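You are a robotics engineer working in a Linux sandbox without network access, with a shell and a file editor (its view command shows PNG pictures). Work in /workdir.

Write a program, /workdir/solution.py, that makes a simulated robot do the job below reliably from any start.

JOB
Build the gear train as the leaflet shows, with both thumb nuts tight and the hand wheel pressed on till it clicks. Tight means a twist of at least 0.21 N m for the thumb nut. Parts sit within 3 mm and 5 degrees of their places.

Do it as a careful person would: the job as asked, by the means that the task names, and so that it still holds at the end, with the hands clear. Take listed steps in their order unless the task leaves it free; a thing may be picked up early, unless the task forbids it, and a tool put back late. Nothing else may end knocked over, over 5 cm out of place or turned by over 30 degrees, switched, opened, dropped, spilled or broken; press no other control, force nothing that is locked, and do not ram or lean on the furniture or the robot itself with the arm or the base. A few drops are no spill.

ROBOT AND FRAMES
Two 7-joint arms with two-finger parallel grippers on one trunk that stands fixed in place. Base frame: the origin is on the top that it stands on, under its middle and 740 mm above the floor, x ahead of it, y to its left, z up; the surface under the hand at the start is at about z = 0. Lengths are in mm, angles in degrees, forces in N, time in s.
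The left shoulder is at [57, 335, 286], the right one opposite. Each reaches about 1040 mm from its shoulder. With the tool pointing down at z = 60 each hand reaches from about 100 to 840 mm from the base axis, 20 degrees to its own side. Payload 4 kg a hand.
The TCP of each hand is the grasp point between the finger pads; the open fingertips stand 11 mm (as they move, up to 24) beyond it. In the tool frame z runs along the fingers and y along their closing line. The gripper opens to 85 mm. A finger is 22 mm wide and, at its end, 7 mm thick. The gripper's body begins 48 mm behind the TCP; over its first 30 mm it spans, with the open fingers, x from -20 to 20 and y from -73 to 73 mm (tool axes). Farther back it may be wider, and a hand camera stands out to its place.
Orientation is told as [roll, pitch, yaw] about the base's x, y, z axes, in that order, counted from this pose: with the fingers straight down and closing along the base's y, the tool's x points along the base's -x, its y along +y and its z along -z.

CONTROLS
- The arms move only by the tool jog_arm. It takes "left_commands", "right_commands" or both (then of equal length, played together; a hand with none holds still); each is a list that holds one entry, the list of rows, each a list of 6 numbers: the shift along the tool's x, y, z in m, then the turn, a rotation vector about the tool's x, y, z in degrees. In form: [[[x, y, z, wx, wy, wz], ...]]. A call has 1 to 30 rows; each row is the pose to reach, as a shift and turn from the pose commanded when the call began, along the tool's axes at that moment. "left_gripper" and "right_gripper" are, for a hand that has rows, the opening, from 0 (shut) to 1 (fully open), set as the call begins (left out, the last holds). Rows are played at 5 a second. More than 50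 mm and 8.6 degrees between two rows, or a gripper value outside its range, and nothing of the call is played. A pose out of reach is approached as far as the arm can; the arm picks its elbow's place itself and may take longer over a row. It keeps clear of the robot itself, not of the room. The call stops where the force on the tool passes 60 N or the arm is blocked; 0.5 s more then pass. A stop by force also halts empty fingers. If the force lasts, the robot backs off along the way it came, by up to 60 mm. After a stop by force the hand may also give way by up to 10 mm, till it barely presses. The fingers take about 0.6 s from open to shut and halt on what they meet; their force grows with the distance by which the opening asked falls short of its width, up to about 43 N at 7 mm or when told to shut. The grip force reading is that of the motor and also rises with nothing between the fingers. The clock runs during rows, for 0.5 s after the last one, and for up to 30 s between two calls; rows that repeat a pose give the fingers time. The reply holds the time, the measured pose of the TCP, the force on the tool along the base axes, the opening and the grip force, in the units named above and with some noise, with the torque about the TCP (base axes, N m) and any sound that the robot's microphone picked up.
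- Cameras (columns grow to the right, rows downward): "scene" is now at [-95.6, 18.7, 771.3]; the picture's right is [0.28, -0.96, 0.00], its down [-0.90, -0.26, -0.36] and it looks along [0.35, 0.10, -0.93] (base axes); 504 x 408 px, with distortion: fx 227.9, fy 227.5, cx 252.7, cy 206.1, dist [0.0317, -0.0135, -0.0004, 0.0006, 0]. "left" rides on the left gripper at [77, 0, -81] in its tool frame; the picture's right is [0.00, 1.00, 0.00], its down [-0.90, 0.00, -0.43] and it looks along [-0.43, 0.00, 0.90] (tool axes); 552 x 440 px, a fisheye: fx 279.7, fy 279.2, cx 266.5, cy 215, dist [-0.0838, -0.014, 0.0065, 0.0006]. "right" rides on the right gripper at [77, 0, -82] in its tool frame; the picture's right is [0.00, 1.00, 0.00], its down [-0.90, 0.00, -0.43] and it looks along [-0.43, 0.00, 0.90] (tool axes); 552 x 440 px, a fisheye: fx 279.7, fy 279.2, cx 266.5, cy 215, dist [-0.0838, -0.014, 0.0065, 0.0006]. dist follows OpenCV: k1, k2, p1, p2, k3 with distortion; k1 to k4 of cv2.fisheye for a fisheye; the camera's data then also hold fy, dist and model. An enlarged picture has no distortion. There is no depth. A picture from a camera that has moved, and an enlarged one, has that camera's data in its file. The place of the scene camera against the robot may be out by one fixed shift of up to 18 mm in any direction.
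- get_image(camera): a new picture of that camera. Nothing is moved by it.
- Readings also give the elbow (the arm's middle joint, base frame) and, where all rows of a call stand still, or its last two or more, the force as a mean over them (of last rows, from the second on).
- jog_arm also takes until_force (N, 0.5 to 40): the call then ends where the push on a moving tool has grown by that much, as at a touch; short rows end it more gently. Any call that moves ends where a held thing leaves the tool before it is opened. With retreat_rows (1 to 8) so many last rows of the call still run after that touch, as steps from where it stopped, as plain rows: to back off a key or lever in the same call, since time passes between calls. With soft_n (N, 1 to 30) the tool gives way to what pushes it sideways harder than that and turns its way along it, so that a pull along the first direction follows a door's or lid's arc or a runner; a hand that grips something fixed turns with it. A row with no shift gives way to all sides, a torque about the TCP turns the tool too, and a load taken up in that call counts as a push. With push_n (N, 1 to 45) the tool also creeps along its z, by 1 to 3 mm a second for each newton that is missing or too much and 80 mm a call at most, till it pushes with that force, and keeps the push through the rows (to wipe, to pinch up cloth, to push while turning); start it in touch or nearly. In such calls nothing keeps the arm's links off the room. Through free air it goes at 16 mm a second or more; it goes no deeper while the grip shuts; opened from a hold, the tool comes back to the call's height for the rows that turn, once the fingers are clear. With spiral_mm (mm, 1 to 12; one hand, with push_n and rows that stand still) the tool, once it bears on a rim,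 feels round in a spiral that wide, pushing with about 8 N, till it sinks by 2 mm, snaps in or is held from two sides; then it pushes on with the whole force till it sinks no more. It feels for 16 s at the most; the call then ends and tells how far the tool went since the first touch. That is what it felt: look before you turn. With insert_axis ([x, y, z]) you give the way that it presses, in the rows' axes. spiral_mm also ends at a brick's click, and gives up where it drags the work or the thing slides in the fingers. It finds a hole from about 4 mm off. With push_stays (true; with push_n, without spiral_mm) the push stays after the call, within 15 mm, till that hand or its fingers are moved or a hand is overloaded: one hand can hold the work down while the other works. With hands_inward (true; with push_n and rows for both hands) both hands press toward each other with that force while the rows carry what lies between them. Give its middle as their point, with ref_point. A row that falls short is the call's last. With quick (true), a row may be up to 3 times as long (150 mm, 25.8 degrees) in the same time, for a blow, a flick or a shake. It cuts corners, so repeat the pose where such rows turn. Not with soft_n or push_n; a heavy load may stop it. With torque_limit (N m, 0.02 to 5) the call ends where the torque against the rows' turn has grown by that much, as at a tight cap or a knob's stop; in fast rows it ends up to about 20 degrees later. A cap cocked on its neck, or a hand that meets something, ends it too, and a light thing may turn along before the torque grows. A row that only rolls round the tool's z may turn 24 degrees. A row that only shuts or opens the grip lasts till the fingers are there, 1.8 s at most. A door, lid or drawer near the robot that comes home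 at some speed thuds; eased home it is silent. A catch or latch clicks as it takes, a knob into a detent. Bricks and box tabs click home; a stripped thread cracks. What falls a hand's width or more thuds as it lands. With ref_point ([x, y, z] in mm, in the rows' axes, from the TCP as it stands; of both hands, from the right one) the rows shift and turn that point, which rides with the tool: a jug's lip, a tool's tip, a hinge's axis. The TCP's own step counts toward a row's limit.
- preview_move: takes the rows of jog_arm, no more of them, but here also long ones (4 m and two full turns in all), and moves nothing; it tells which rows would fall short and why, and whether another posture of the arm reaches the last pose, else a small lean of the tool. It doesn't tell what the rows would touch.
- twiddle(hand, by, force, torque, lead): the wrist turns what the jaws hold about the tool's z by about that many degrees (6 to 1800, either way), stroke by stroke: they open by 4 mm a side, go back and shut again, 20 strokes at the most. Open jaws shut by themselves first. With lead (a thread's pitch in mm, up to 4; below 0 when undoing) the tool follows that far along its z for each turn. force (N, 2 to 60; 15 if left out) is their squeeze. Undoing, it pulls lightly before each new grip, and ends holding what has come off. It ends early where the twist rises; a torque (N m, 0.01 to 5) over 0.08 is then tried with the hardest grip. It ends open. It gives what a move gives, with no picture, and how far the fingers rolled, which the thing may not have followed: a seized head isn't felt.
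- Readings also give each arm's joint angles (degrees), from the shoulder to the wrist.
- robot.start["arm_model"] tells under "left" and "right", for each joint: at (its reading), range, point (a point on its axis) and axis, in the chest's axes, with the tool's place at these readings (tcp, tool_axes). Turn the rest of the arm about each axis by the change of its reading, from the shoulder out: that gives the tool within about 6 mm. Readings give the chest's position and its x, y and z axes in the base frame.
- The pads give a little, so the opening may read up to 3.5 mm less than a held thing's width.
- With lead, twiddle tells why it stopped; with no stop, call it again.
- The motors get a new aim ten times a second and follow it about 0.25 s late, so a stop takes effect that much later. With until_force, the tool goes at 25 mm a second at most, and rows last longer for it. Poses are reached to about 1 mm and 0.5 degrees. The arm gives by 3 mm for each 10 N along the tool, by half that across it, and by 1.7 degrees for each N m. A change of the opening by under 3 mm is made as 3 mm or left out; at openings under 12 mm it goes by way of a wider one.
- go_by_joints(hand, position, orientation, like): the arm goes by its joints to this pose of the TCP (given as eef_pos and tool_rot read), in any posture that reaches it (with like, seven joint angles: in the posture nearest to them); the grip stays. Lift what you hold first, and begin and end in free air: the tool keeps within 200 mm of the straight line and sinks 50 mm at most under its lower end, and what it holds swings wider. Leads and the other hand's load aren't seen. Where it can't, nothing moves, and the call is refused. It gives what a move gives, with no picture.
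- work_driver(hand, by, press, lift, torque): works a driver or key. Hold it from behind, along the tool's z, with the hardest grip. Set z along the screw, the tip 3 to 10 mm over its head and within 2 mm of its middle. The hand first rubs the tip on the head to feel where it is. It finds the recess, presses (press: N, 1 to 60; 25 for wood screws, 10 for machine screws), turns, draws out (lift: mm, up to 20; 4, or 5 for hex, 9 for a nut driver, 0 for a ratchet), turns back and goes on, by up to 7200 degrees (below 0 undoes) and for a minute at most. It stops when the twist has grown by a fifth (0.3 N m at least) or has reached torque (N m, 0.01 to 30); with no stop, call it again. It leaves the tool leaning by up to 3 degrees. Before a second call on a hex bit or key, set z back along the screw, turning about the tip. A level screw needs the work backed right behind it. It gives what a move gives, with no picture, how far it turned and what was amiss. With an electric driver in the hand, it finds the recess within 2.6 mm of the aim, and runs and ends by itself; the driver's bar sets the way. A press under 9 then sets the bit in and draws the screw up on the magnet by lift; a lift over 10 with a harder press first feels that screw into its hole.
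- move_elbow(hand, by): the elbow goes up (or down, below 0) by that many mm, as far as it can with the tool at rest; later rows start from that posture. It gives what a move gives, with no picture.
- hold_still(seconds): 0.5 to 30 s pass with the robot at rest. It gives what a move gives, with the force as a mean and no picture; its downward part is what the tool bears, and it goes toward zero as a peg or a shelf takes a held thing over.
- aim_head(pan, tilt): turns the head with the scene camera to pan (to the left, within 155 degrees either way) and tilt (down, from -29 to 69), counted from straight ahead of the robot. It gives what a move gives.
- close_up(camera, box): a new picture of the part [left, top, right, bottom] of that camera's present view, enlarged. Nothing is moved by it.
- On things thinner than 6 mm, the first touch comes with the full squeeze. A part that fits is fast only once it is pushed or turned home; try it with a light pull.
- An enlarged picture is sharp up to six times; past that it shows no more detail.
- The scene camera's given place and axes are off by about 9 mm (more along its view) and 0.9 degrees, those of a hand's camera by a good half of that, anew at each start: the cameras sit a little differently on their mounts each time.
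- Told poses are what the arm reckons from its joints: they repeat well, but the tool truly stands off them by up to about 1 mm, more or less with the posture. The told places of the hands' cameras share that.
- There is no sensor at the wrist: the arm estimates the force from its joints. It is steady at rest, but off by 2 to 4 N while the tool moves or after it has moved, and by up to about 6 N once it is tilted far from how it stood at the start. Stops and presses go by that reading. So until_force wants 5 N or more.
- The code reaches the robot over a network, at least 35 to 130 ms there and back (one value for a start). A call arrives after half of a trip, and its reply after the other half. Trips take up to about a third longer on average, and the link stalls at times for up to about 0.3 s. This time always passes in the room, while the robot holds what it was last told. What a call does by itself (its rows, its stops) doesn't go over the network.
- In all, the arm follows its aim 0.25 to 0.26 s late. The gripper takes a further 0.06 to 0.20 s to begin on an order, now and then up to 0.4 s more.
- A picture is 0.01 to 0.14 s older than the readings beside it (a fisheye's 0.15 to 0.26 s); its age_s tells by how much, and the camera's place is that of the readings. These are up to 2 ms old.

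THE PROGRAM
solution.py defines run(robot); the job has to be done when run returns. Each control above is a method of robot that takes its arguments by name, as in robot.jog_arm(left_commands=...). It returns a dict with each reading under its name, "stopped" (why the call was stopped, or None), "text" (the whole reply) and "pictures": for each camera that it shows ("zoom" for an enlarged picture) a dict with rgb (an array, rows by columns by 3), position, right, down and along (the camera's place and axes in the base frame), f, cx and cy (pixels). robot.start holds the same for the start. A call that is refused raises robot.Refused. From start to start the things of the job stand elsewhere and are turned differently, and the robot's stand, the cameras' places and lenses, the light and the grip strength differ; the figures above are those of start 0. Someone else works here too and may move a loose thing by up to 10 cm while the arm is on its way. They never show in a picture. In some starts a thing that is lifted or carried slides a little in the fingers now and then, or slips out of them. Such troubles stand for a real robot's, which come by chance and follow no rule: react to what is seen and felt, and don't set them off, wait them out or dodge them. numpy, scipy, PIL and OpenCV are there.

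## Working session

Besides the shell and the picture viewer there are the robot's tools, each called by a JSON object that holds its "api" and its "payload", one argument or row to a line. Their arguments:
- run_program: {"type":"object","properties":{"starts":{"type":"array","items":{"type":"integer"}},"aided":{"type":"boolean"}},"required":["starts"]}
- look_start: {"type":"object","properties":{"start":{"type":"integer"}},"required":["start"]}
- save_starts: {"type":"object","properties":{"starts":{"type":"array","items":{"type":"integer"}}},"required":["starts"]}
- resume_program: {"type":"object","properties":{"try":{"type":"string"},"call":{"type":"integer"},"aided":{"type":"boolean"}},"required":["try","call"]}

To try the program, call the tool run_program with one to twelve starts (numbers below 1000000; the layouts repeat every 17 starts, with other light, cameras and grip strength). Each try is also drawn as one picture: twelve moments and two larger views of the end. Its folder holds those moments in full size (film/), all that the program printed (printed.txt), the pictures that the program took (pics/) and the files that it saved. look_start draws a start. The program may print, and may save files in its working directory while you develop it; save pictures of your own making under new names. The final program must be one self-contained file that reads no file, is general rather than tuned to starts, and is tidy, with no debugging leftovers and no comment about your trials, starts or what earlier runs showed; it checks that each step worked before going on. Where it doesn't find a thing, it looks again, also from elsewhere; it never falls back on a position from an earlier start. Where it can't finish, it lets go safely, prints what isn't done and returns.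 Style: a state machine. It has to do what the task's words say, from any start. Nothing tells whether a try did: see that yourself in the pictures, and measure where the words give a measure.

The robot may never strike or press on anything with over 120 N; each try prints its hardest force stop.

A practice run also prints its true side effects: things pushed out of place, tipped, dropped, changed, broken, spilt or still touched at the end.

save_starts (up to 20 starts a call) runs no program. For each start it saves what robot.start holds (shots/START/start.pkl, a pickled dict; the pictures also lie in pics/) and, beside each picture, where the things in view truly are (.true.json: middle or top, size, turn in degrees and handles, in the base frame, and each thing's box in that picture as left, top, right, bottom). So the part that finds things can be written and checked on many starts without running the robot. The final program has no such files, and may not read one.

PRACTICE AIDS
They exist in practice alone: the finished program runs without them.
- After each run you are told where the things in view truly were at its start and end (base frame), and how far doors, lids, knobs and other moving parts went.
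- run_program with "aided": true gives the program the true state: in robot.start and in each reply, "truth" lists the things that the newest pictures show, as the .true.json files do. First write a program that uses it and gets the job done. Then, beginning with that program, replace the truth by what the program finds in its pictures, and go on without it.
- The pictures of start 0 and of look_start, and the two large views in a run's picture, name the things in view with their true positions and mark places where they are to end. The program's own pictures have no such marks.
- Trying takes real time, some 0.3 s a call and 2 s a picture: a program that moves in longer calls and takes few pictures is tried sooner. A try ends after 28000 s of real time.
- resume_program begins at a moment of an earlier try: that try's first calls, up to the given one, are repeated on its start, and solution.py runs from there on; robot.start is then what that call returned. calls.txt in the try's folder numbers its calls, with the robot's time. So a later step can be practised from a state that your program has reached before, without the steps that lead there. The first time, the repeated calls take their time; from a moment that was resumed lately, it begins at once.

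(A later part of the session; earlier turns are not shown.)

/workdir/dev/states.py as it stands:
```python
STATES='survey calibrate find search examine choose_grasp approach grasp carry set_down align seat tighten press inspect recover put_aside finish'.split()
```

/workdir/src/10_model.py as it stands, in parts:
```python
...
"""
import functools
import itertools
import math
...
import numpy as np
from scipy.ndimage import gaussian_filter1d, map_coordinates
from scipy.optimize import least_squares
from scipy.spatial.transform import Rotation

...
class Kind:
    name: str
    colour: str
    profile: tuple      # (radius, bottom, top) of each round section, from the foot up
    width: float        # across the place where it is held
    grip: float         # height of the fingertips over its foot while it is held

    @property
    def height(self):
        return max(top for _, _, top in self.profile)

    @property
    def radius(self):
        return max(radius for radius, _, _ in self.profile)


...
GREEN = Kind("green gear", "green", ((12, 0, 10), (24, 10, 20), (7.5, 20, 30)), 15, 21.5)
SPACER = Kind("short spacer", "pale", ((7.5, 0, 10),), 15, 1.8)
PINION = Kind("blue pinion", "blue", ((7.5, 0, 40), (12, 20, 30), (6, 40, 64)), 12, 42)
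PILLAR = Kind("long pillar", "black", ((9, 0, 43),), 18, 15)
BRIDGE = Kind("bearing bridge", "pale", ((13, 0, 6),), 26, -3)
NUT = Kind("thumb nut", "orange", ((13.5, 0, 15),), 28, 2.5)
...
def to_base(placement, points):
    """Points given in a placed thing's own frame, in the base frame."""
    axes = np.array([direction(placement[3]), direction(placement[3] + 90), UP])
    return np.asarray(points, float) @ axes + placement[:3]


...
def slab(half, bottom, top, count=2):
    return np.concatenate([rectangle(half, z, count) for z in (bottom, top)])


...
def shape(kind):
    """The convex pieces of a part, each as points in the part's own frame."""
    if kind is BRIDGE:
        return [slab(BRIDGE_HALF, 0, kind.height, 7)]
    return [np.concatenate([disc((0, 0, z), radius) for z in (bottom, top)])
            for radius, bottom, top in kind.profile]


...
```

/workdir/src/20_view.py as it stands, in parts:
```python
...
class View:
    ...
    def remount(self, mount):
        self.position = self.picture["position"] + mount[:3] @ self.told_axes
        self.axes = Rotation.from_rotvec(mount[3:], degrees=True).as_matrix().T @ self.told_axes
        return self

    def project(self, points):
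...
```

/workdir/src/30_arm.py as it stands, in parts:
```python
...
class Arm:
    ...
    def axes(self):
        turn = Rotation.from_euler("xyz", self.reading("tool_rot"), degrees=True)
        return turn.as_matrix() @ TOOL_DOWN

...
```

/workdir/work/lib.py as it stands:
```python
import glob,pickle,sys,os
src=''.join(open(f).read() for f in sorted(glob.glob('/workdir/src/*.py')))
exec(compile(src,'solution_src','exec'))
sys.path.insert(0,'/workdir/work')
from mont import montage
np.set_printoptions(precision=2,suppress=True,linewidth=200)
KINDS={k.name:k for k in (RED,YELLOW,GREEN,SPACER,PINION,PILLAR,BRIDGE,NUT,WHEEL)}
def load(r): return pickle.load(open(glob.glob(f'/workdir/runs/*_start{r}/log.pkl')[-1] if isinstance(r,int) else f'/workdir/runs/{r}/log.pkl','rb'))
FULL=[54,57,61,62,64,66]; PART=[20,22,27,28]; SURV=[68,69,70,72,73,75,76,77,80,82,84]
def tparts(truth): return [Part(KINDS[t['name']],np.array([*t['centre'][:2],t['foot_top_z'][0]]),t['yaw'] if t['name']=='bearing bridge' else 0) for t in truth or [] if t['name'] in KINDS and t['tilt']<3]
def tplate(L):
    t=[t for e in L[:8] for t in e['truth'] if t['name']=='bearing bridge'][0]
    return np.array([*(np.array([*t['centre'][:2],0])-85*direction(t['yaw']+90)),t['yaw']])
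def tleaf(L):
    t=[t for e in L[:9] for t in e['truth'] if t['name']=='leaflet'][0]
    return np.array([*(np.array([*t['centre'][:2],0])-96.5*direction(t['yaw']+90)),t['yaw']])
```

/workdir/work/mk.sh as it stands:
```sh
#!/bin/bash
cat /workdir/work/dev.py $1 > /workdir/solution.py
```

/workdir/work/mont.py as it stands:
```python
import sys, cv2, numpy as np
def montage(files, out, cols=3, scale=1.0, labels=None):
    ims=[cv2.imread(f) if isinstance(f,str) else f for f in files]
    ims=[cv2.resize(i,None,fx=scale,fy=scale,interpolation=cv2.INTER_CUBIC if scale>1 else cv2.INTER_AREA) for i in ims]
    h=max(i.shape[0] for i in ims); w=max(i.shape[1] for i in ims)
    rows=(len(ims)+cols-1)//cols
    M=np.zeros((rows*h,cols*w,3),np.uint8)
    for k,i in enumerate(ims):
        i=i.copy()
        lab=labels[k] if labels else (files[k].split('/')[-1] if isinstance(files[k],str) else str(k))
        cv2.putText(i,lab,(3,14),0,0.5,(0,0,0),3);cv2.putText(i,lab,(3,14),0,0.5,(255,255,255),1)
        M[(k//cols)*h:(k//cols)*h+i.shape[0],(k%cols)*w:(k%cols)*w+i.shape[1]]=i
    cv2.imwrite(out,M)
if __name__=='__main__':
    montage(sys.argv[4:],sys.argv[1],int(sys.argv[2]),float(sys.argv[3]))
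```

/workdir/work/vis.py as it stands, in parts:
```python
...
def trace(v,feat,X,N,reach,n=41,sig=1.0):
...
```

```bash
cd /workdir; cat > src/25_sight.py <<'E'
# ---------------------------------------------------------------------------- outlines

WOOD_SHARES = (0.435, 0.345, 0.22)      # of red, green and blue in the table's colour
NEUTRAL = (0.24, 0.30, 0.46)
PALETTE = {     # relative to the table's colour: the three shares, least and most brightness
    "wood": ((0.333, 0.333, 0.333), 0.45, 1.5),
    "red": ((0.57, 0.19, 0.24), 0.12, 0.9),
    "orange": ((0.50, 0.30, 0.20), 0.25, 1.2),
    "yellow": ((0.41, 0.42, 0.17), 0.2, 1.3),
    "green": ((0.15, 0.49, 0.36), 0.1, 0.9),
    "blue": ((0.12, 0.23, 0.65), 0.2, 1.2),
    "purple": ((0.21, 0.17, 0.62), 0.2, 1.3),
    "black": ((0.28, 0.31, 0.41), 0.0, 0.33),
    "grey": (NEUTRAL, 0.6, 1.15),
    "white": (NEUTRAL, 1.55, 9.0),
}


def wood_colour(rgb):
    """The table's colour in a picture; None if too little of it shows."""
    pixels = cv2.blur(rgb, (5, 5))[::4, ::4].reshape(-1, 3).astype(float)
    total = pixels.sum(1, keepdims=True) + 1
    wooden = (np.linalg.norm(pixels / total - WOOD_SHARES, axis=1) < 0.065) & (total[:, 0] > 110)
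    return np.median(pixels[wooden], 0) if wooden.mean() > 0.08 else None


class Sight(View):
    """A view whose pixels are sorted by colour, and of which some are hidden by known things."""

    def __init__(self, picture, mount, wood):
        super().__init__(picture, mount)
        relative = cv2.GaussianBlur(self.rgb.astype(np.float32), (0, 0), 0.8) / wood
        relative = (relative + 0.08 * np.array(NEUTRAL)).astype(np.float32)
        shares, level = relative / relative.sum(2, keepdims=True), np.log(relative.mean(2))
        self.gaps = {}
        for name, (own, least, most) in PALETTE.items():
            excess = level - np.clip(level, math.log(least + 1e-3), math.log(most))
            self.gaps[name] = np.hypot(np.linalg.norm(shares - np.float32(own), axis=2),
                                       0.2 * excess)
        self.maps = {}
        self.hidden = np.zeros(self.rgb.shape[:2], bool)

    def likeness(self, colours):
        """From 1 on these colours to -1 on the others; holes in a patch count as part of it."""
        if colours not in self.maps:
            own = np.min([self.gaps[name] for name in colours], 0)
            other = np.min([gap for name, gap in self.gaps.items() if name not in colours], 0)
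            self.maps[colours] = np.clip(2 * (other - own) / (other + own + 0.01), -1, 1)
        likeness = np.where(self.hidden, 0, self.maps[colours])
        if "wood" not in colours:
            likeness[binary_fill_holes(likeness > 0) & (likeness < 0)] = 1
        return likeness

    def scale(self, point):
        """Pixels to the mm at a point."""
        return self.focal[0] / max((point - self.position) @ self.axes[2], 20.0)

    def sample(self, image, pixels):
        return map_coordinates(image, [pixels[..., 1], pixels[..., 0]], order=1)

    def cover(self, solids, margin=0.0):
        """The pixels that convex solids cover."""
        mask = np.zeros(self.rgb.shape[:2], np.uint8)
        for solid in solids:
            ahead = solid[(solid - self.position) @ self.axes[2] > 15]
            if len(ahead) > 2:
                hull = cv2.convexHull(np.int32(np.round(self.project(ahead) * 8)))
                cv2.fillConvexPoly(mask, hull, 1, shift=3)
                if margin:
                    width = min(100, round(2 * margin * self.scale(ahead.mean(0))))
                    cv2.polylines(mask, [hull], True, 1, max(1, width), shift=3)
        return mask > 0

    def without(self, solids, margin=0.0):
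        """This sight with some more things hidden."""
        sight = copy.copy(self)
        sight.hidden = self.hidden | self.cover(solids, margin)
        return sight

    def share_seen(self, solids):
        points = np.concatenate(solids)
        points = (points + points.mean(0)) / 2
        if np.min((points - self.position) @ self.axes[2]) < 30:
            return 0.0
        return self.sample(np.float32(~self.hidden), self.project(points)).mean()

    def agreement(self, likeness, solids):
        """How well a patch of colour and the solids' outline overlap, from 0 to 1."""
        inside = self.cover(solids) & ~self.hidden
        patch = (likeness > 0) & self.cover(solids, 6.0)
        return (inside & patch).sum() / ((inside | patch).sum() + 1)

    def contrast(self, likeness, placements, inner, outer):
        """The placement at which the inner points best show the colour and the outer ones not."""
        def mean_at(points):
            placed = np.array([to_base(placement, points) for placement in placements])
            return self.sample(likeness, self.project(placed)).mean(1)

        scores = (mean_at(inner) - mean_at(outer)) / 2
        return scores.max(), placements[scores.argmax()]


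class Trace:
    """Points along the outline of some solids, each with where that edge shows in a picture."""

    def __init__(self, sight, likeness, solids, reach):
        points = np.concatenate(solids)
        pixels = sight.project(points)
        self.sight, self.scale = sight, sight.scale(points.mean(0))
        blends, normals, first = [], [], 0
        for solid in solids:
            own = np.float32(pixels[first:first + len(solid)])
            corners = first + cv2.convexHull(own, returnPoints=False).ravel()
            sides = pixels[np.roll(corners, -1)] - pixels[corners]
            lengths = np.r_[0, np.cumsum(np.linalg.norm(sides, axis=1))]
            marks = np.arange(0, lengths[-1], max(self.scale, lengths[-1] / 200))
            side, share = np.divmod(np.interp(marks, lengths, np.arange(len(lengths))), 1)
            side = side.astype(int) % len(corners)
            blends.append(np.c_[corners[side], np.roll(corners, -1)[side], share])
            normals.append(sides[side, ::-1] * (1, -1) / np.diff(lengths)[side, None])
            first += len(solid)
        self.blends, self.normals = np.concatenate(blends), np.concatenate(normals)
        self.find_edges(likeness, sight.cover(solids), self.pixels(points), reach * self.scale)

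    def pixels(self, points):
        a, b = points[self.blends[:, :2].T.astype(int)]
        return self.sight.project(a + (b - a) * self.blends[:, 2:])

    def find_edges(self, likeness, covered, outline, reach):
        steps = np.linspace(-1, 1, 41) * max(reach, 3.0)
        profiles = self.sight.sample(likeness, outline[:, None]
                                     + steps[:, None] * self.normals[:, None])
        sums = np.cumsum(profiles, 1)
        last, rows = np.minimum(sums.argmax(1), len(steps) - 2), np.arange(len(outline))
        inner, outer = profiles[rows, last], profiles[rows, last + 1]
        offsets = steps[last] + (steps[1] - steps[0]) * inner / np.maximum(inner - outer, 1e-6)
        good = (inner > 0) & (outer < 0) & (sums[rows, last] > 2)
        good &= sums[rows, last] - sums[:, -1] > 2
        good &= self.sight.sample(np.float32(covered), outline + 2.5 * self.normals) < 0.5
        self.edges = (outline + offsets[:, None] * self.normals)[good]
        self.blends, self.normals = self.blends[good], self.normals[good]

    def misses(self, points):
        return ((self.pixels(points) - self.edges) * self.normals).sum(1) / self.scale


def fit(sights, colours, solids_at, spreads, reaches):
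    """The changes, of about these spreads, that lay the solids' outline on the edges of a colour.

    Each round looks for edges within its reach. The outline may be wider or narrower all round.
    """
    likenesses = [sight.likeness(colours) for sight in sights]
    changes = np.zeros(len(spreads))
    stiffness = np.diag(1 / np.r_[spreads, 0.7] ** 2)
    for reach in reaches:
        solids = solids_at(changes)
        traces = [Trace(sight, likeness, solids, reach)
                  for sight, likeness in zip(sights, likenesses) if sight.share_seen(solids)]

        def misses(values):
            points = np.concatenate(solids_at(values))
            return np.concatenate([[]] + [trace.misses(points) for trace in traces])

        base = misses(changes)
        slopes = [(misses(changes + nudge) - base) / 0.05 for nudge in 0.05 * np.eye(len(changes))]
        slopes = np.array([*slopes, np.ones(len(base))])
        weights = np.ones(len(base))
        for _ in range(5):
            step = -np.linalg.solve(slopes * weights @ slopes.T + stiffness,
                                    slopes * weights @ base + stiffness @ np.r_[changes, 0])
            weights = 1 / (1 + ((base + step @ slopes) / (reach / 3)) ** 2) ** 2
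        changes = changes + step[:-1]
        fit.last = (len(base), step[-1], np.sqrt(np.average((base + step @ slopes) ** 2, weights=weights)) if len(base) else 0)
    solids_at(changes)
    return changes


E
python3 - <<'E'
p='/workdir/src/10_model.py'; s=open(p).read()
s=s.replace('import functools\n','import copy\nimport functools\n').replace('from scipy.ndimage import gaussian_filter1d, map_coordinates\nfrom scipy.optimize import least_squares\n','from scipy.ndimage import binary_fill_holes, map_coordinates\n')
s=s.replace('    colour: str\n','    colours: tuple\n')
for c in ('red','yellow','green','blue','black','orange','purple'): s=s.replace(f'", "{c}", ((',f'", ("{c}",), ((')
s=s.replace('spacer", "pale"','spacer", ("grey", "white")').replace('bridge", "pale"','bridge", ("white",)')
open(p,'w').write(s)
E
cat > work/t_cal.py <<'E'
from lib import *
def sights(L,cam,tag='cal'):
    out=[]; wood=None
    for e in L:
        if e['cam']==cam and e['tag']==tag and 'dist' not in e['pic']:
            w=wood_colour(e['pic']['rgb']); wood=w if w is not None else wood
            out.append(Sight(e['pic'],np.zeros(6),wood))
    return out
if __name__=='__main__':
  for r in FULL+PART+SURV[:5]:
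    L=load(r); pl=tplate(L)
    for cam in('left','right'):
        S=sights(L,cam)
        def at(x):
            for s in S: s.remount(x[:6])
            return [to_base(pl+(x[6],x[7],0,x[8]),slab((127.5+x[9],46+x[10]),2+x[11],10,9))]
        x=fit(S,('grey','black'),at,[4,4,4,.7,.7,.7,10,10,2,2,2,3],(12,8,4,2,1.5,1)); a=fit.last
        def at2(y):
            for s in S: s.remount(y[:6])
            return [to_base(pl+(y[6],y[7],0,y[8]),slab((112+y[9],13+y[10]),21,22,9)+(0,85,0))]
        y=fit(S,('white',),at2,[4,4,4,.7,.7,.7,10,10,2,.1,.1],(12,8,4,2,1.5,1))
        print(r,cam[0],len(S),x,np.array(a),'| bridge-plate',(y[:9]-x[:9]).round(1),np.array(fit.last)[1:])
E
cd work; time python3 t_cal.py
```

```text
54 l 5 [-0.4  -4.66  6.64  0.39  0.15  0.09 -0.83  0.31  0.03  0.8   0.44  1.79] [892.    -0.2    0.15] | bridge-plate [-0.1 -0.6  0.6 -0.1  0.1 -0.2 -0.1 -0.3  0.2] [0.13 0.12]
54 r 5 [ 3.19  5.44  0.7  -0.69  0.11  0.17 -0.64  0.54  0.06  0.47  0.18  2.22] [952.     0.11   0.13] | bridge-plate [-0.1 -0.4  0.8  0.   0.  -0.1 -0.  -0.1  0. ] [0.13 0.13]
57 l 5 [ 1.41  2.7   6.35  0.05  0.34  0.19 -0.66 -0.73 -0.03  1.07  0.19  2.02] [944.     0.44   0.11] | bridge-plate [ 0.  -0.8  2.3  0.  -0.  -0.   0.3  0.1  0. ] [0.08 0.12]
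57 r 5 [-2.78  1.03  3.14 -0.19  0.28  0.35 -0.1  -0.95 -0.03  0.85  0.42  3.48] [934.     0.04   0.13] | bridge-plate [-0.1 -0.4  1.5  0.1  0.1 -0.2  0.1 -0.1  0.2] [0.09 0.13]
61 l 5 [-0.25 -6.58 -2.12 -0.35  0.24  0.07 -0.41 -0.01 -0.47  0.93  0.12  3.28] [965.     0.51   0.1 ] | bridge-plate [-0.3 -0.4  2.3  0.1  0.1  0.   0.1 -0.2  0. ] [0.1  0.13]
61 r 5 [ 2.01  1.44 -6.65 -0.68  0.2   0.06 -0.25 -0.53  0.38 -0.5  -0.23  1.07] [959.     0.4    0.14] | bridge-plate [-0.   0.2  0.   0.1  0.   0.  -0.1  0.1 -0. ] [0.13 0.12]
62 l 5 [-2.65  1.14  3.42  0.27 -0.55 -0.13 -0.35  0.1  -0.3  -0.01 -0.02  3.79] [954.     0.34   0.11] | bridge-plate [-0.1 -0.3  0.2 -0.   0.  -0.  -0.1 -0.1  0. ] [0.22 0.14]
62 r 5 [-2.95 -3.11 -4.19  0.18 -0.07  0.07 -0.31 -0.57 -0.32  0.22  0.19  2.24] [946.     0.14   0.14] | bridge-plate [ 0.4 -0.2  0.3 -0.  -0.1 -0.1 -0.  -0.1  0.1] [0.2  0.14]
64 l 5 [-4.94  4.2  -9.6   0.32  0.23  0.2  -1.42 -0.04 -0.51 -0.73 -0.24  1.03] [955.     0.44   0.13] | bridge-plate [-0.4  0.5 -0.5  0.1  0.1  0.  -0.3 -0.2  0. ] [0.17 0.14]
64 r 5 [ 2.   -0.96  4.3   0.52 -0.26 -0.15 -0.06 -1.04 -0.13  0.17 -0.    1.53] [946.     0.1    0.11] | bridge-plate [-0.2 -0.1 -0.1  0.   0.   0.1 -0.1 -0.2 -0.1] [0.14 0.14]
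66 l 5 [-1.05  0.39  2.62 -0.12 -0.25 -0.11 -0.47 -0.03 -0.22  0.38  0.03  2.51] [955.     0.4    0.11] | bridge-plate [-0.4 -0.   0.9  0.1  0.1  0.   0.  -0.2 -0. ] [0.2  0.14]
66 r 5 [-5.33  0.93  1.14  0.01  0.08  0.06 -1.25 -0.44 -0.47  1.36  0.26 -1.43] [953.     0.78   0.15] | bridge-plate [ 0.4  0.1  3.4  0.2 -0.1  0.   0.2 -0.2 -0. ] [0.23 0.18]
20 l 4 [-3.61  5.41  1.53 -0.19  0.28  0.25 -0.38  0.06  0.15  0.97  0.33  0.95] [762.     0.17   0.12] | bridge-plate [ 0.8 -0.7  1.3 -0.1 -0.2 -0.1  0.2 -0.   0. ] [0.31 0.15]
20 r 5 [ 1.58  3.58  1.05  0.52 -0.38 -0.29 -0.39 -0.32  0.03  0.98  0.3   2.59] [948.     0.19   0.12] | bridge-plate [-0.1 -0.3  1.4  0.   0.   0.   0.2 -0.1 -0. ] [0.25 0.14]
22 l 5 [ 2.15  5.42 -5.67  0.41  0.05 -0.1  -0.85  0.57 -0.02 -0.05 -0.12  1.68] [948.     0.19   0.13] | bridge-plate [-0.4  0.1 -0.   0.   0.1  0.1  0.1  0.  -0.1] [0.16 0.15]
22 r 5 [ -5.44  -3.64 -12.56   0.08  -0.4    0.01  -0.61   0.74  -0.07  -0.15  -0.24   3.42] [963.     0.51   0.11] | bridge-plate [-0.   0.6  1.2  0.3  0.  -0.1  0.1 -0.2  0.1] [0.1  0.14]
27 l 5 [-1.   -3.94 -1.78 -0.16  0.09  0.16 -0.36 -0.63 -0.13  0.72  0.09  5.02] [958.    0.6   0.1] | bridge-plate [ 0.3 -0.7  2.   0.  -0.1 -0.1  0.  -0.3  0.1] [0.14 0.11]
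27 r 5 [ 2.29  1.14 -3.32 -0.2   0.4   0.07  0.01 -0.52 -0.03  0.3   0.08  2.87] [945.     0.16   0.11] | bridge-plate [ 0.2 -0.1  1.   0.1 -0.  -0.  -0.  -0.  -0. ] [0.04 0.12]
28 l 5 [-2.03  3.04 -9.69  0.2   0.35  0.13 -0.2   0.24 -0.42  0.29  0.05  3.08] [957.     0.09   0.11] | bridge-plate [ 0.3  0.3  1.1  0.2 -0.1 -0.  -0.2  0.   0. ] [-0.05  0.12]
28 r 5 [-11.02  -2.52   6.35  -0.11  -0.63  -0.1    0.14  -0.37  -0.57   0.34  -0.01   2.89] [933.     0.12   0.11] | bridge-plate [-0.1 -0.2  1.   0.   0.  -0.  -0.1 -0.   0. ] [-0.07  0.11]
68 l 5 [ 1.33  1.65  2.25 -0.02 -0.19  0.24 -0.92  0.07 -0.35  0.71  0.18  3.96] [951.     0.22   0.11] | bridge-plate [-0.2 -0.1  1.6  0.1  0.1 -0.1  0.  -0.2  0.1] [0.09 0.12]
68 r 5 [-2.68  3.32  3.15  0.    0.27  0.17 -0.28 -0.08  0.16  0.14 -0.04  1.58] [945.     0.13   0.11] | bridge-plate [ 0.  -0.   0.3  0.   0.  -0.  -0.1 -0.1  0.1] [0.11 0.12]
69 l 5 [ 2.8   5.53  3.02 -0.07 -0.69 -0.48 -0.31  0.05 -0.49  1.13  0.28  0.14] [954.     0.39   0.11] | bridge-plate [-0.7 -0.8  2.4  0.   0.1  0.1  0.1 -0.2 -0. ] [0.14 0.14]
69 r 5 [-2.59  4.36 -0.1  -0.18  0.51  0.5  -1.68  0.02 -0.23  1.    0.08 -1.34] [951.     0.64   0.12] | bridge-plate [-0.3 -0.5  2.9  0.1  0.1 -0.   0.2 -0.2  0.1] [0.05 0.15]
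70 l 5 [-1.22 -0.18  6.95 -0.4   0.38  0.29  0.17  1.41  0.29  0.67  0.14  1.77] [951.     0.54   0.12] | bridge-plate [ 0.2 -0.3  2.2  0.2 -0.  -0.   0.  -0.2 -0. ] [0.1  0.13]
70 r 5 [-3.39  2.22 -2.62 -0.74  0.36  0.09  0.92  0.86 -0.33  1.05  0.25 -1.32] [937.     0.34   0.14] | bridge-plate [ 0.3 -0.1  2.8  0.2 -0.  -0.1  0.   0.   0. ] [0.1  0.16]
72 l 5 [ 2.43  0.3   0.27 -0.42  0.15  0.04 -0.99 -0.69  0.34  1.02  0.32  0.8 ] [948.     0.25   0.12] | bridge-plate [-0.  -0.1  2.   0.1  0.   0.   0.2 -0.  -0. ] [0.07 0.14]
72 r 5 [ 1.73  0.22 -7.51 -0.02 -0.09 -0.35 -0.76 -0.97 -0.28  0.37  0.1   1.96] [950.     0.23   0.13] | bridge-plate [ 0.9 -0.   1.2  0.1 -0.2 -0.1  0.1 -0.   0.1] [0.03 0.14]
73 l 5 [ 0.97  2.33  9.78 -0.41  0.47  0.13 -0.55  0.3  -0.29 -0.12 -0.24  0.51] [953.     0.56   0.13] | bridge-plate [ 0.3 -0.3  0.3 -0.  -0.  -0.   0.   0.1 -0. ] [0.31 0.13]
73 r 5 [ 1.43 -2.11 -2.84  0.25  0.01 -0.03 -0.33  0.25 -0.05 -0.13  0.01  4.91] [959.     0.12   0.12] | bridge-plate [ 0.2 -0.5 -0.4 -0.1 -0.   0.  -0.   0.  -0. ] [0.18 0.13]
real	0m22.025s
user	0m20.061s
sys	0m0.587s
```

```bash
cd /workdir; ls; wc -l src/* dev/*; cat mk.sh
```

```text
dev
mk.sh
pics
runs
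shots
solution.py
src
start0
work
  214 src/10_model.py
   47 src/20_view.py
  177 src/25_sight.py
  181 src/30_arm.py
  142 src/40_room.py
  205 src/50_plan.py
  295 src/70_task.py
   61 dev/aid.py
   56 dev/log.py
    1 dev/states.py
 1379 total
#!/bin/bash
# mk.sh aid | log | final
cd /workdir
case $1 in
 aid) cat src/[1-5]*.py src/7*.py dev/aid.py dev/states.py dev/log.py > solution.py;;
 log) cat src/*.py dev/states.py dev/log.py $2 > solution.py;;
 final) cat src/*.py > solution.py;;
esac
python3 -m pyflakes solution.py 2>/dev/null | head; python3 -c "import ast;ast.parse(open('/workdir/solution.py').read())"; wc -l solution.py
```

```bash
cd /workdir; cat src/10_model.py src/20_view.py src/25_sight.py
```

```text
"""Builds the gear train of the leaflet with a two-armed robot, as a state machine.

Lengths are in mm, angles in degrees and forces in N, all in the robot's base frame.
A hand pose is (x, y, z, heading, lean): the heading points to the hand's camera side,
and the lean tips the fingers toward that side. A placement is (x, y, z, yaw).
"""
import copy
import functools
import itertools
import math
import re
from dataclasses import dataclass, field, replace

import cv2
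import numpy as np
from scipy.ndimage import binary_fill_holes, map_coordinates
from scipy.spatial.transform import Rotation

# ---------------------------------------------------------------------------- the kit


@dataclass(frozen=True)
class Kind:
    name: str
    colours: tuple
    profile: tuple      # (radius, bottom, top) of each round section, from the foot up
    width: float        # across the place where it is held
    grip: float         # height of the fingertips over its foot while it is held

    @property
    def height(self):
        return max(top for _, _, top in self.profile)

    @property
    def radius(self):
        return max(radius for radius, _, _ in self.profile)


RED = Kind("red gear", ("red",), ((24, 0, 10), (7.5, 10, 40)), 15, 14)
YELLOW = Kind("yellow gear", ("yellow",), ((12, 0, 10), (24, 10, 20), (7.5, 20, 40)), 15, 22)
GREEN = Kind("green gear", ("green",), ((12, 0, 10), (24, 10, 20), (7.5, 20, 30)), 15, 21.5)
SPACER = Kind("short spacer", ("grey", "white"), ((7.5, 0, 10),), 15, 1.8)
PINION = Kind("blue pinion", ("blue",), ((7.5, 0, 40), (12, 20, 30), (6, 40, 64)), 12, 42)
PILLAR = Kind("long pillar", ("black",), ((9, 0, 43),), 18, 15)
BRIDGE = Kind("bearing bridge", ("white",), ((13, 0, 6),), 26, -3)
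NUT = Kind("thumb nut", ("orange",), ((13.5, 0, 15),), 28, 2.5)
WHEEL = Kind("hand wheel", ("purple",), ((17.5, 6, 22),), 35, 6)


@dataclass(frozen=True)
class Step:
    kind: Kind
    station: float      # along the row of pins
    seat: float         # height of the part's foot once it is home
    entry: float        # height of its foot where it meets its pin
    let_go: float       # height of its foot at which the hand is done lowering it
    meshes: bool = False


STEPS = (
    Step(RED, -54, 12, 63, 12),
    Step(YELLOW, -18, 12, 63, 12, meshes=True),
    Step(SPACER, 18, 12, 63, 33),
    Step(GREEN, 18, 22, 63, 22, meshes=True),
    Step(PINION, 54, 12, 46, 12, meshes=True),
    Step(PILLAR, -98, 10, 73, 10),
    Step(PILLAR, 98, 10, 73, 10),
    Step(BRIDGE, 0, 53, 76, 53),
    Step(NUT, -98, 59, 73, 66),
    Step(NUT, 98, 59, 73, 66),
    Step(WHEEL, 54, 66, 76, 67),
)

PLATE_HALF = (127.5, 46.0)
PLATE_TOP = 10.0
PIN_ROW_HALF = 98.0
PIN_TOP = 73.0
BRIDGE_HALF = (112.0, 13.0)
BRIDGE_HOLES = (-98.0, -54.0, -18.0, 18.0, 98.0)
BRIDGE_RING = 54.0
STAND_OFFSET = 85.0         # from the row of pins to the bridge on its stand
STAND_HALF = (72.0, 16.0)
STAND_POST = 46.0
STAND_TOP = 16.0
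RACK_OFFSET = (220.0, 28.0, 0.0)    # of the small plate with pegs
RACK_HALF = (71.0, 17.0)
RACK_TOP = 6.0
RACK_PEGS = (-48.0, 0.0, 48.0)
LEAFLET_HALF_WIDTH = 210.0
LEAFLET_DEPTH = 193.0
LEAFLET_RIDGE = (134.0, 265.0)  # behind and above the middle of its front edge
TOOTH_HEIGHT = 10.0
THREAD_LEAD = 1.25

# ---------------------------------------------------------------------------- geometry

TOOL_DOWN = np.diag([-1.0, 1.0, -1.0])
UP = np.array([0.0, 0.0, 1.0])


class Setback(Exception):
    """An action did not go as planned."""


def wrap(angle):
    return (angle + 180.0) % 360.0 - 180.0


def direction(angle):
    return np.array([math.cos(math.radians(angle)), math.sin(math.radians(angle)), 0.0])


def bearing(vector):
    vector = np.asarray(vector)
    return np.degrees(np.arctan2(vector[..., 1], vector[..., 0]))


def distance(a, b):
    """Distance as seen from above."""
    return math.hypot(a[0] - b[0], a[1] - b[1])


def to_base(placement, points):
    """Points given in a placed thing's own frame, in the base frame."""
    axes = np.array([direction(placement[3]), direction(placement[3] + 90), UP])
    return np.asarray(points, float) @ axes + placement[:3]


def to_local(placement, points):
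    axes = np.array([direction(placement[3]), direction(placement[3] + 90), UP])
    return (np.asarray(points, float) - placement[:3]) @ axes.T


def attitude(poses):
    """The tool's axes (as columns) at one pose or at many."""
    poses = np.asarray(poses, float)
    angles = np.stack([poses[..., 4], poses[..., 3] + 180.0], -1)
    return Rotation.from_euler("yz", angles, degrees=True).as_matrix() @ TOOL_DOWN


def at_height(pose, z):
    return np.array([pose[0], pose[1], z, *pose[3:]])


def subdivide(waypoints, step, turn):
    """Poses along the waypoints, without the first, at most so far apart."""
    poses = []
    for a, b in zip(waypoints, waypoints[1:]):
        change = b - a
        count = max(1, math.ceil(np.linalg.norm(change[:3]) / step),
                    math.ceil(np.linalg.norm(change[3:]) / turn))
        poses += [a + change * (i + 1) / count for i in range(count)]
    return np.array(poses)


def disc(centre, radius, count=24):
    angles = np.linspace(0, 2 * np.pi, count, endpoint=False)
    return np.asarray(centre, float) + radius * np.c_[np.cos(angles), np.sin(angles), 0 * angles]


def rectangle(half, z, count=2):
    """Points round a level rectangle, so many on each side."""
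    corners = np.array([(1, 1), (-1, 1), (-1, -1), (1, -1), (1, 1)]) * half
    sides = [np.linspace(a, b, count - 1, endpoint=False) for a, b in zip(corners, corners[1:])]
    return np.c_[np.concatenate(sides), np.full(4 * (count - 1), z)]


def slab(half, bottom, top, count=2):
    return np.concatenate([rectangle(half, z, count) for z in (bottom, top)])


@functools.cache
def shape(kind):
    """The convex pieces of a part, each as points in the part's own frame."""
    if kind is BRIDGE:
        return [slab(BRIDGE_HALF, 0, kind.height, 7)]
    return [np.concatenate([disc((0, 0, z), radius) for z in (bottom, top)])
            for radius, bottom, top in kind.profile]


@dataclass(eq=False)
class Part:
    kind: Kind
    foot: np.ndarray    # the middle of its underside
    yaw: float = 0.0    # the way that it tilts; of the bridge, the way to its ring
    tilt: float = 0.0
    quality: float = 1.0    # how well it matched the picture that showed it
    doubtful: bool = False  # whether it takes a look from several sides to tell how it lies

    def place(self, points):
        turn = Rotation.from_euler("yz", [self.tilt, self.yaw], degrees=True)
        return np.asarray(points, float) @ turn.as_matrix().T + self.foot

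    @property
    def solids(self):
        return [self.place(solid) for solid in shape(self.kind)]

    @property
    def points(self):
        return np.concatenate(self.solids)

    @property
    def middle(self):
        return self.place((0, 0, self.kind.height / 2))

    @property
    def bottom(self):
        return self.points[:, 2].min()

    @property
    def fallen(self):
        return abs(self.tilt) > 12


# ---------------------------------------------------------------------------- pictures


class View:
    """A picture with its camera; the mount corrects the camera's told place and axes."""

    def __init__(self, picture, mount=np.zeros(6)):
        self.picture = picture
        self.rgb = picture["rgb"]
        self.focal = np.array([picture["f"], picture.get("fy", picture["f"])])
        self.centre = np.array([picture["cx"], picture["cy"]])
        u, _, vt = np.linalg.svd([picture["right"], picture["down"], picture["along"]])
        self.told_axes = u @ vt
        self.remount(mount)

    def remount(self, mount):
        self.position = self.picture["position"] + mount[:3] @ self.told_axes
        self.axes = Rotation.from_rotvec(mount[3:], degrees=True).as_matrix().T @ self.told_axes
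        return self

    def project(self, points):
        local = (np.asarray(points, float) - self.position) @ self.axes.T
        across, depth = local[..., :2], local[..., 2:]
        if self.picture.get("model") == "fisheye":
            radius = np.linalg.norm(across, axis=-1, keepdims=True) + 1e-9
            angle = np.arctan2(radius, depth)
            bent = angle * np.polyval([*self.picture["dist"][3::-1], 1.0], angle ** 2)
            return across * bent / radius * self.focal + self.centre
        return across / np.maximum(depth, 1.0) * self.focal + self.centre

    def on_level(self, pixels, z):
        """Where the rays through pixels of an enlarged picture meet a height."""
        slopes = (np.asarray(pixels, float) - self.centre) / self.focal
        rays = slopes @ self.axes[:2] + self.axes[2]
        return self.position + rays * ((z - self.position[2]) / rays[..., 2:])


def enlarge(link, name, whole, points, spread=1.5):
    """An enlarged picture of the part of a camera's whole view that holds the points."""
    pixels = np.clip(whole.project(points), whole.centre - spread * whole.focal,
                     whole.centre + spread * whole.focal)
    size = np.array(whole.rgb.shape[1::-1])
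    low, high = np.clip(pixels.min(0), 0, size - 24), np.clip(pixels.max(0), 24, size)
    box = [int(edge) for edge in (*low, *np.maximum(high, low + 24))]
    return link("close_up", camera=name, box=box)["pictures"]["zoom"]


# ---------------------------------------------------------------------------- outlines

WOOD_SHARES = (0.435, 0.345, 0.22)      # of red, green and blue in the table's colour
NEUTRAL = (0.24, 0.30, 0.46)
PALETTE = {     # relative to the table's colour: the three shares, least and most brightness
    "wood": ((0.333, 0.333, 0.333), 0.45, 1.5),
    "red": ((0.57, 0.19, 0.24), 0.12, 0.9),
    "orange": ((0.50, 0.30, 0.20), 0.25, 1.2),
    "yellow": ((0.41, 0.42, 0.17), 0.2, 1.3),
    "green": ((0.15, 0.49, 0.36), 0.1, 0.9),
    "blue": ((0.12, 0.23, 0.65), 0.2, 1.2),
    "purple": ((0.21, 0.17, 0.62), 0.2, 1.3),
    "black": ((0.28, 0.31, 0.41), 0.0, 0.33),
    "grey": (NEUTRAL, 0.6, 1.15),
    "white": (NEUTRAL, 1.55, 9.0),
}


def wood_colour(rgb):
    """The table's colour in a picture; None if too little of it shows."""
    pixels = cv2.blur(rgb, (5, 5))[::4, ::4].reshape(-1, 3).astype(float)
    total = pixels.sum(1, keepdims=True) + 1
    wooden = (np.linalg.norm(pixels / total - WOOD_SHARES, axis=1) < 0.065) & (total[:, 0] > 110)
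    return np.median(pixels[wooden], 0) if wooden.mean() > 0.08 else None


class Sight(View):
    """A view whose pixels are sorted by colour, and of which some are hidden by known things."""

    def __init__(self, picture, mount, wood):
        super().__init__(picture, mount)
        relative = cv2.GaussianBlur(self.rgb.astype(np.float32), (0, 0), 0.8) / wood
        relative = (relative + 0.08 * np.array(NEUTRAL)).astype(np.float32)
        shares, level = relative / relative.sum(2, keepdims=True), np.log(relative.mean(2))
        self.gaps = {}
        for name, (own, least, most) in PALETTE.items():
            excess = level - np.clip(level, math.log(least + 1e-3), math.log(most))
            self.gaps[name] = np.hypot(np.linalg.norm(shares - np.float32(own), axis=2),
                                       0.2 * excess)
        self.maps = {}
        self.hidden = np.zeros(self.rgb.shape[:2], bool)

    def likeness(self, colours):
        """From 1 on these colours to -1 on the others; holes in a patch count as part of it."""
        if colours not in self.maps:
            own = np.min([self.gaps[name] for name in colours], 0)
            other = np.min([gap for name, gap in self.gaps.items() if name not in colours], 0)
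            self.maps[colours] = np.clip(2 * (other - own) / (other + own + 0.01), -1, 1)
        likeness = np.where(self.hidden, 0, self.maps[colours])
        if "wood" not in colours:
            likeness[binary_fill_holes(likeness > 0) & (likeness < 0)] = 1
        return likeness

    def scale(self, point):
        """Pixels to the mm at a point."""
        return self.focal[0] / max((point - self.position) @ self.axes[2], 20.0)

    def sample(self, image, pixels):
        return map_coordinates(image, [pixels[..., 1], pixels[..., 0]], order=1)

    def cover(self, solids, margin=0.0):
        """The pixels that convex solids cover."""
        mask = np.zeros(self.rgb.shape[:2], np.uint8)
        for solid in solids:
            ahead = solid[(solid - self.position) @ self.axes[2] > 15]
            if len(ahead) > 2:
                hull = cv2.convexHull(np.int32(np.round(self.project(ahead) * 8)))
                cv2.fillConvexPoly(mask, hull, 1, shift=3)
                if margin:
                    width = min(100, round(2 * margin * self.scale(ahead.mean(0))))
                    cv2.polylines(mask, [hull], True, 1, max(1, width), shift=3)
        return mask > 0

    def without(self, solids, margin=0.0):
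        """This sight with some more things hidden."""
        sight = copy.copy(self)
        sight.hidden = self.hidden | self.cover(solids, margin)
        return sight

    def share_seen(self, solids):
        points = np.concatenate(solids)
        points = (points + points.mean(0)) / 2
        if np.min((points - self.position) @ self.axes[2]) < 30:
            return 0.0
        return self.sample(np.float32(~self.hidden), self.project(points)).mean()

    def agreement(self, likeness, solids):
        """How well a patch of colour and the solids' outline overlap, from 0 to 1."""
        inside = self.cover(solids) & ~self.hidden
        patch = (likeness > 0) & self.cover(solids, 6.0)
        return (inside & patch).sum() / ((inside | patch).sum() + 1)

    def contrast(self, likeness, placements, inner, outer):
        """The placement at which the inner points best show the colour and the outer ones not."""
        def mean_at(points):
            placed = np.array([to_base(placement, points) for placement in placements])
            return self.sample(likeness, self.project(placed)).mean(1)

        scores = (mean_at(inner) - mean_at(outer)) / 2
        return scores.max(), placements[scores.argmax()]


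class Trace:
    """Points along the outline of some solids, each with where that edge shows in a picture."""

    def __init__(self, sight, likeness, solids, reach):
        points = np.concatenate(solids)
        pixels = sight.project(points)
        self.sight, self.scale = sight, sight.scale(points.mean(0))
        blends, normals, first = [], [], 0
        for solid in solids:
            own = np.float32(pixels[first:first + len(solid)])
            corners = first + cv2.convexHull(own, returnPoints=False).ravel()
            sides = pixels[np.roll(corners, -1)] - pixels[corners]
            lengths = np.r_[0, np.cumsum(np.linalg.norm(sides, axis=1))]
            marks = np.arange(0, lengths[-1], max(self.scale, lengths[-1] / 200))
            side, share = np.divmod(np.interp(marks, lengths, np.arange(len(lengths))), 1)
            side = side.astype(int) % len(corners)
            blends.append(np.c_[corners[side], np.roll(corners, -1)[side], share])
            normals.append(sides[side, ::-1] * (1, -1) / np.diff(lengths)[side, None])
            first += len(solid)
        self.blends, self.normals = np.concatenate(blends), np.concatenate(normals)
        self.find_edges(likeness, sight.cover(solids), self.pixels(points), reach * self.scale)

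    def pixels(self, points):
        a, b = points[self.blends[:, :2].T.astype(int)]
        return self.sight.project(a + (b - a) * self.blends[:, 2:])

    def find_edges(self, likeness, covered, outline, reach):
        steps = np.linspace(-1, 1, 41) * max(reach, 3.0)
        profiles = self.sight.sample(likeness, outline[:, None]
                                     + steps[:, None] * self.normals[:, None])
        sums = np.cumsum(profiles, 1)
        last, rows = np.minimum(sums.argmax(1), len(steps) - 2), np.arange(len(outline))
        inner, outer = profiles[rows, last], profiles[rows, last + 1]
        offsets = steps[last] + (steps[1] - steps[0]) * inner / np.maximum(inner - outer, 1e-6)
        good = (inner > 0) & (outer < 0) & (sums[rows, last] > 2)
        good &= sums[rows, last] - sums[:, -1] > 2
        good &= self.sight.sample(np.float32(covered), outline + 2.5 * self.normals) < 0.5
        self.edges = (outline + offsets[:, None] * self.normals)[good]
        self.blends, self.normals = self.blends[good], self.normals[good]

    def misses(self, points):
        return ((self.pixels(points) - self.edges) * self.normals).sum(1) / self.scale


def fit(sights, colours, solids_at, spreads, reaches):
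    """The changes, of about these spreads, that lay the solids' outline on the edges of a colour.

    Each round looks for edges within its reach. The outline may be wider or narrower all round.
    """
    likenesses = [sight.likeness(colours) for sight in sights]
    changes = np.zeros(len(spreads))
    stiffness = np.diag(1 / np.r_[spreads, 0.7] ** 2)
    for reach in reaches:
        solids = solids_at(changes)
        traces = [Trace(sight, likeness, solids, reach)
                  for sight, likeness in zip(sights, likenesses) if sight.share_seen(solids)]

        def misses(values):
            points = np.concatenate(solids_at(values))
            return np.concatenate([[]] + [trace.misses(points) for trace in traces])

        base = misses(changes)
        slopes = [(misses(changes + nudge) - base) / 0.05 for nudge in 0.05 * np.eye(len(changes))]
        slopes = np.array([*slopes, np.ones(len(base))])
        weights = np.ones(len(base))
        for _ in range(5):
            step = -np.linalg.solve(slopes * weights @ slopes.T + stiffness,
                                    slopes * weights @ base + stiffness @ np.r_[changes, 0])
            weights = 1 / (1 + ((base + step @ slopes) / (reach / 3)) ** 2) ** 2
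        changes = changes + step[:-1]
        fit.last = (len(base), step[-1], np.sqrt(np.average((base + step @ slopes) ** 2, weights=weights)) if len(base) else 0)
    solids_at(changes)
    return changes
```

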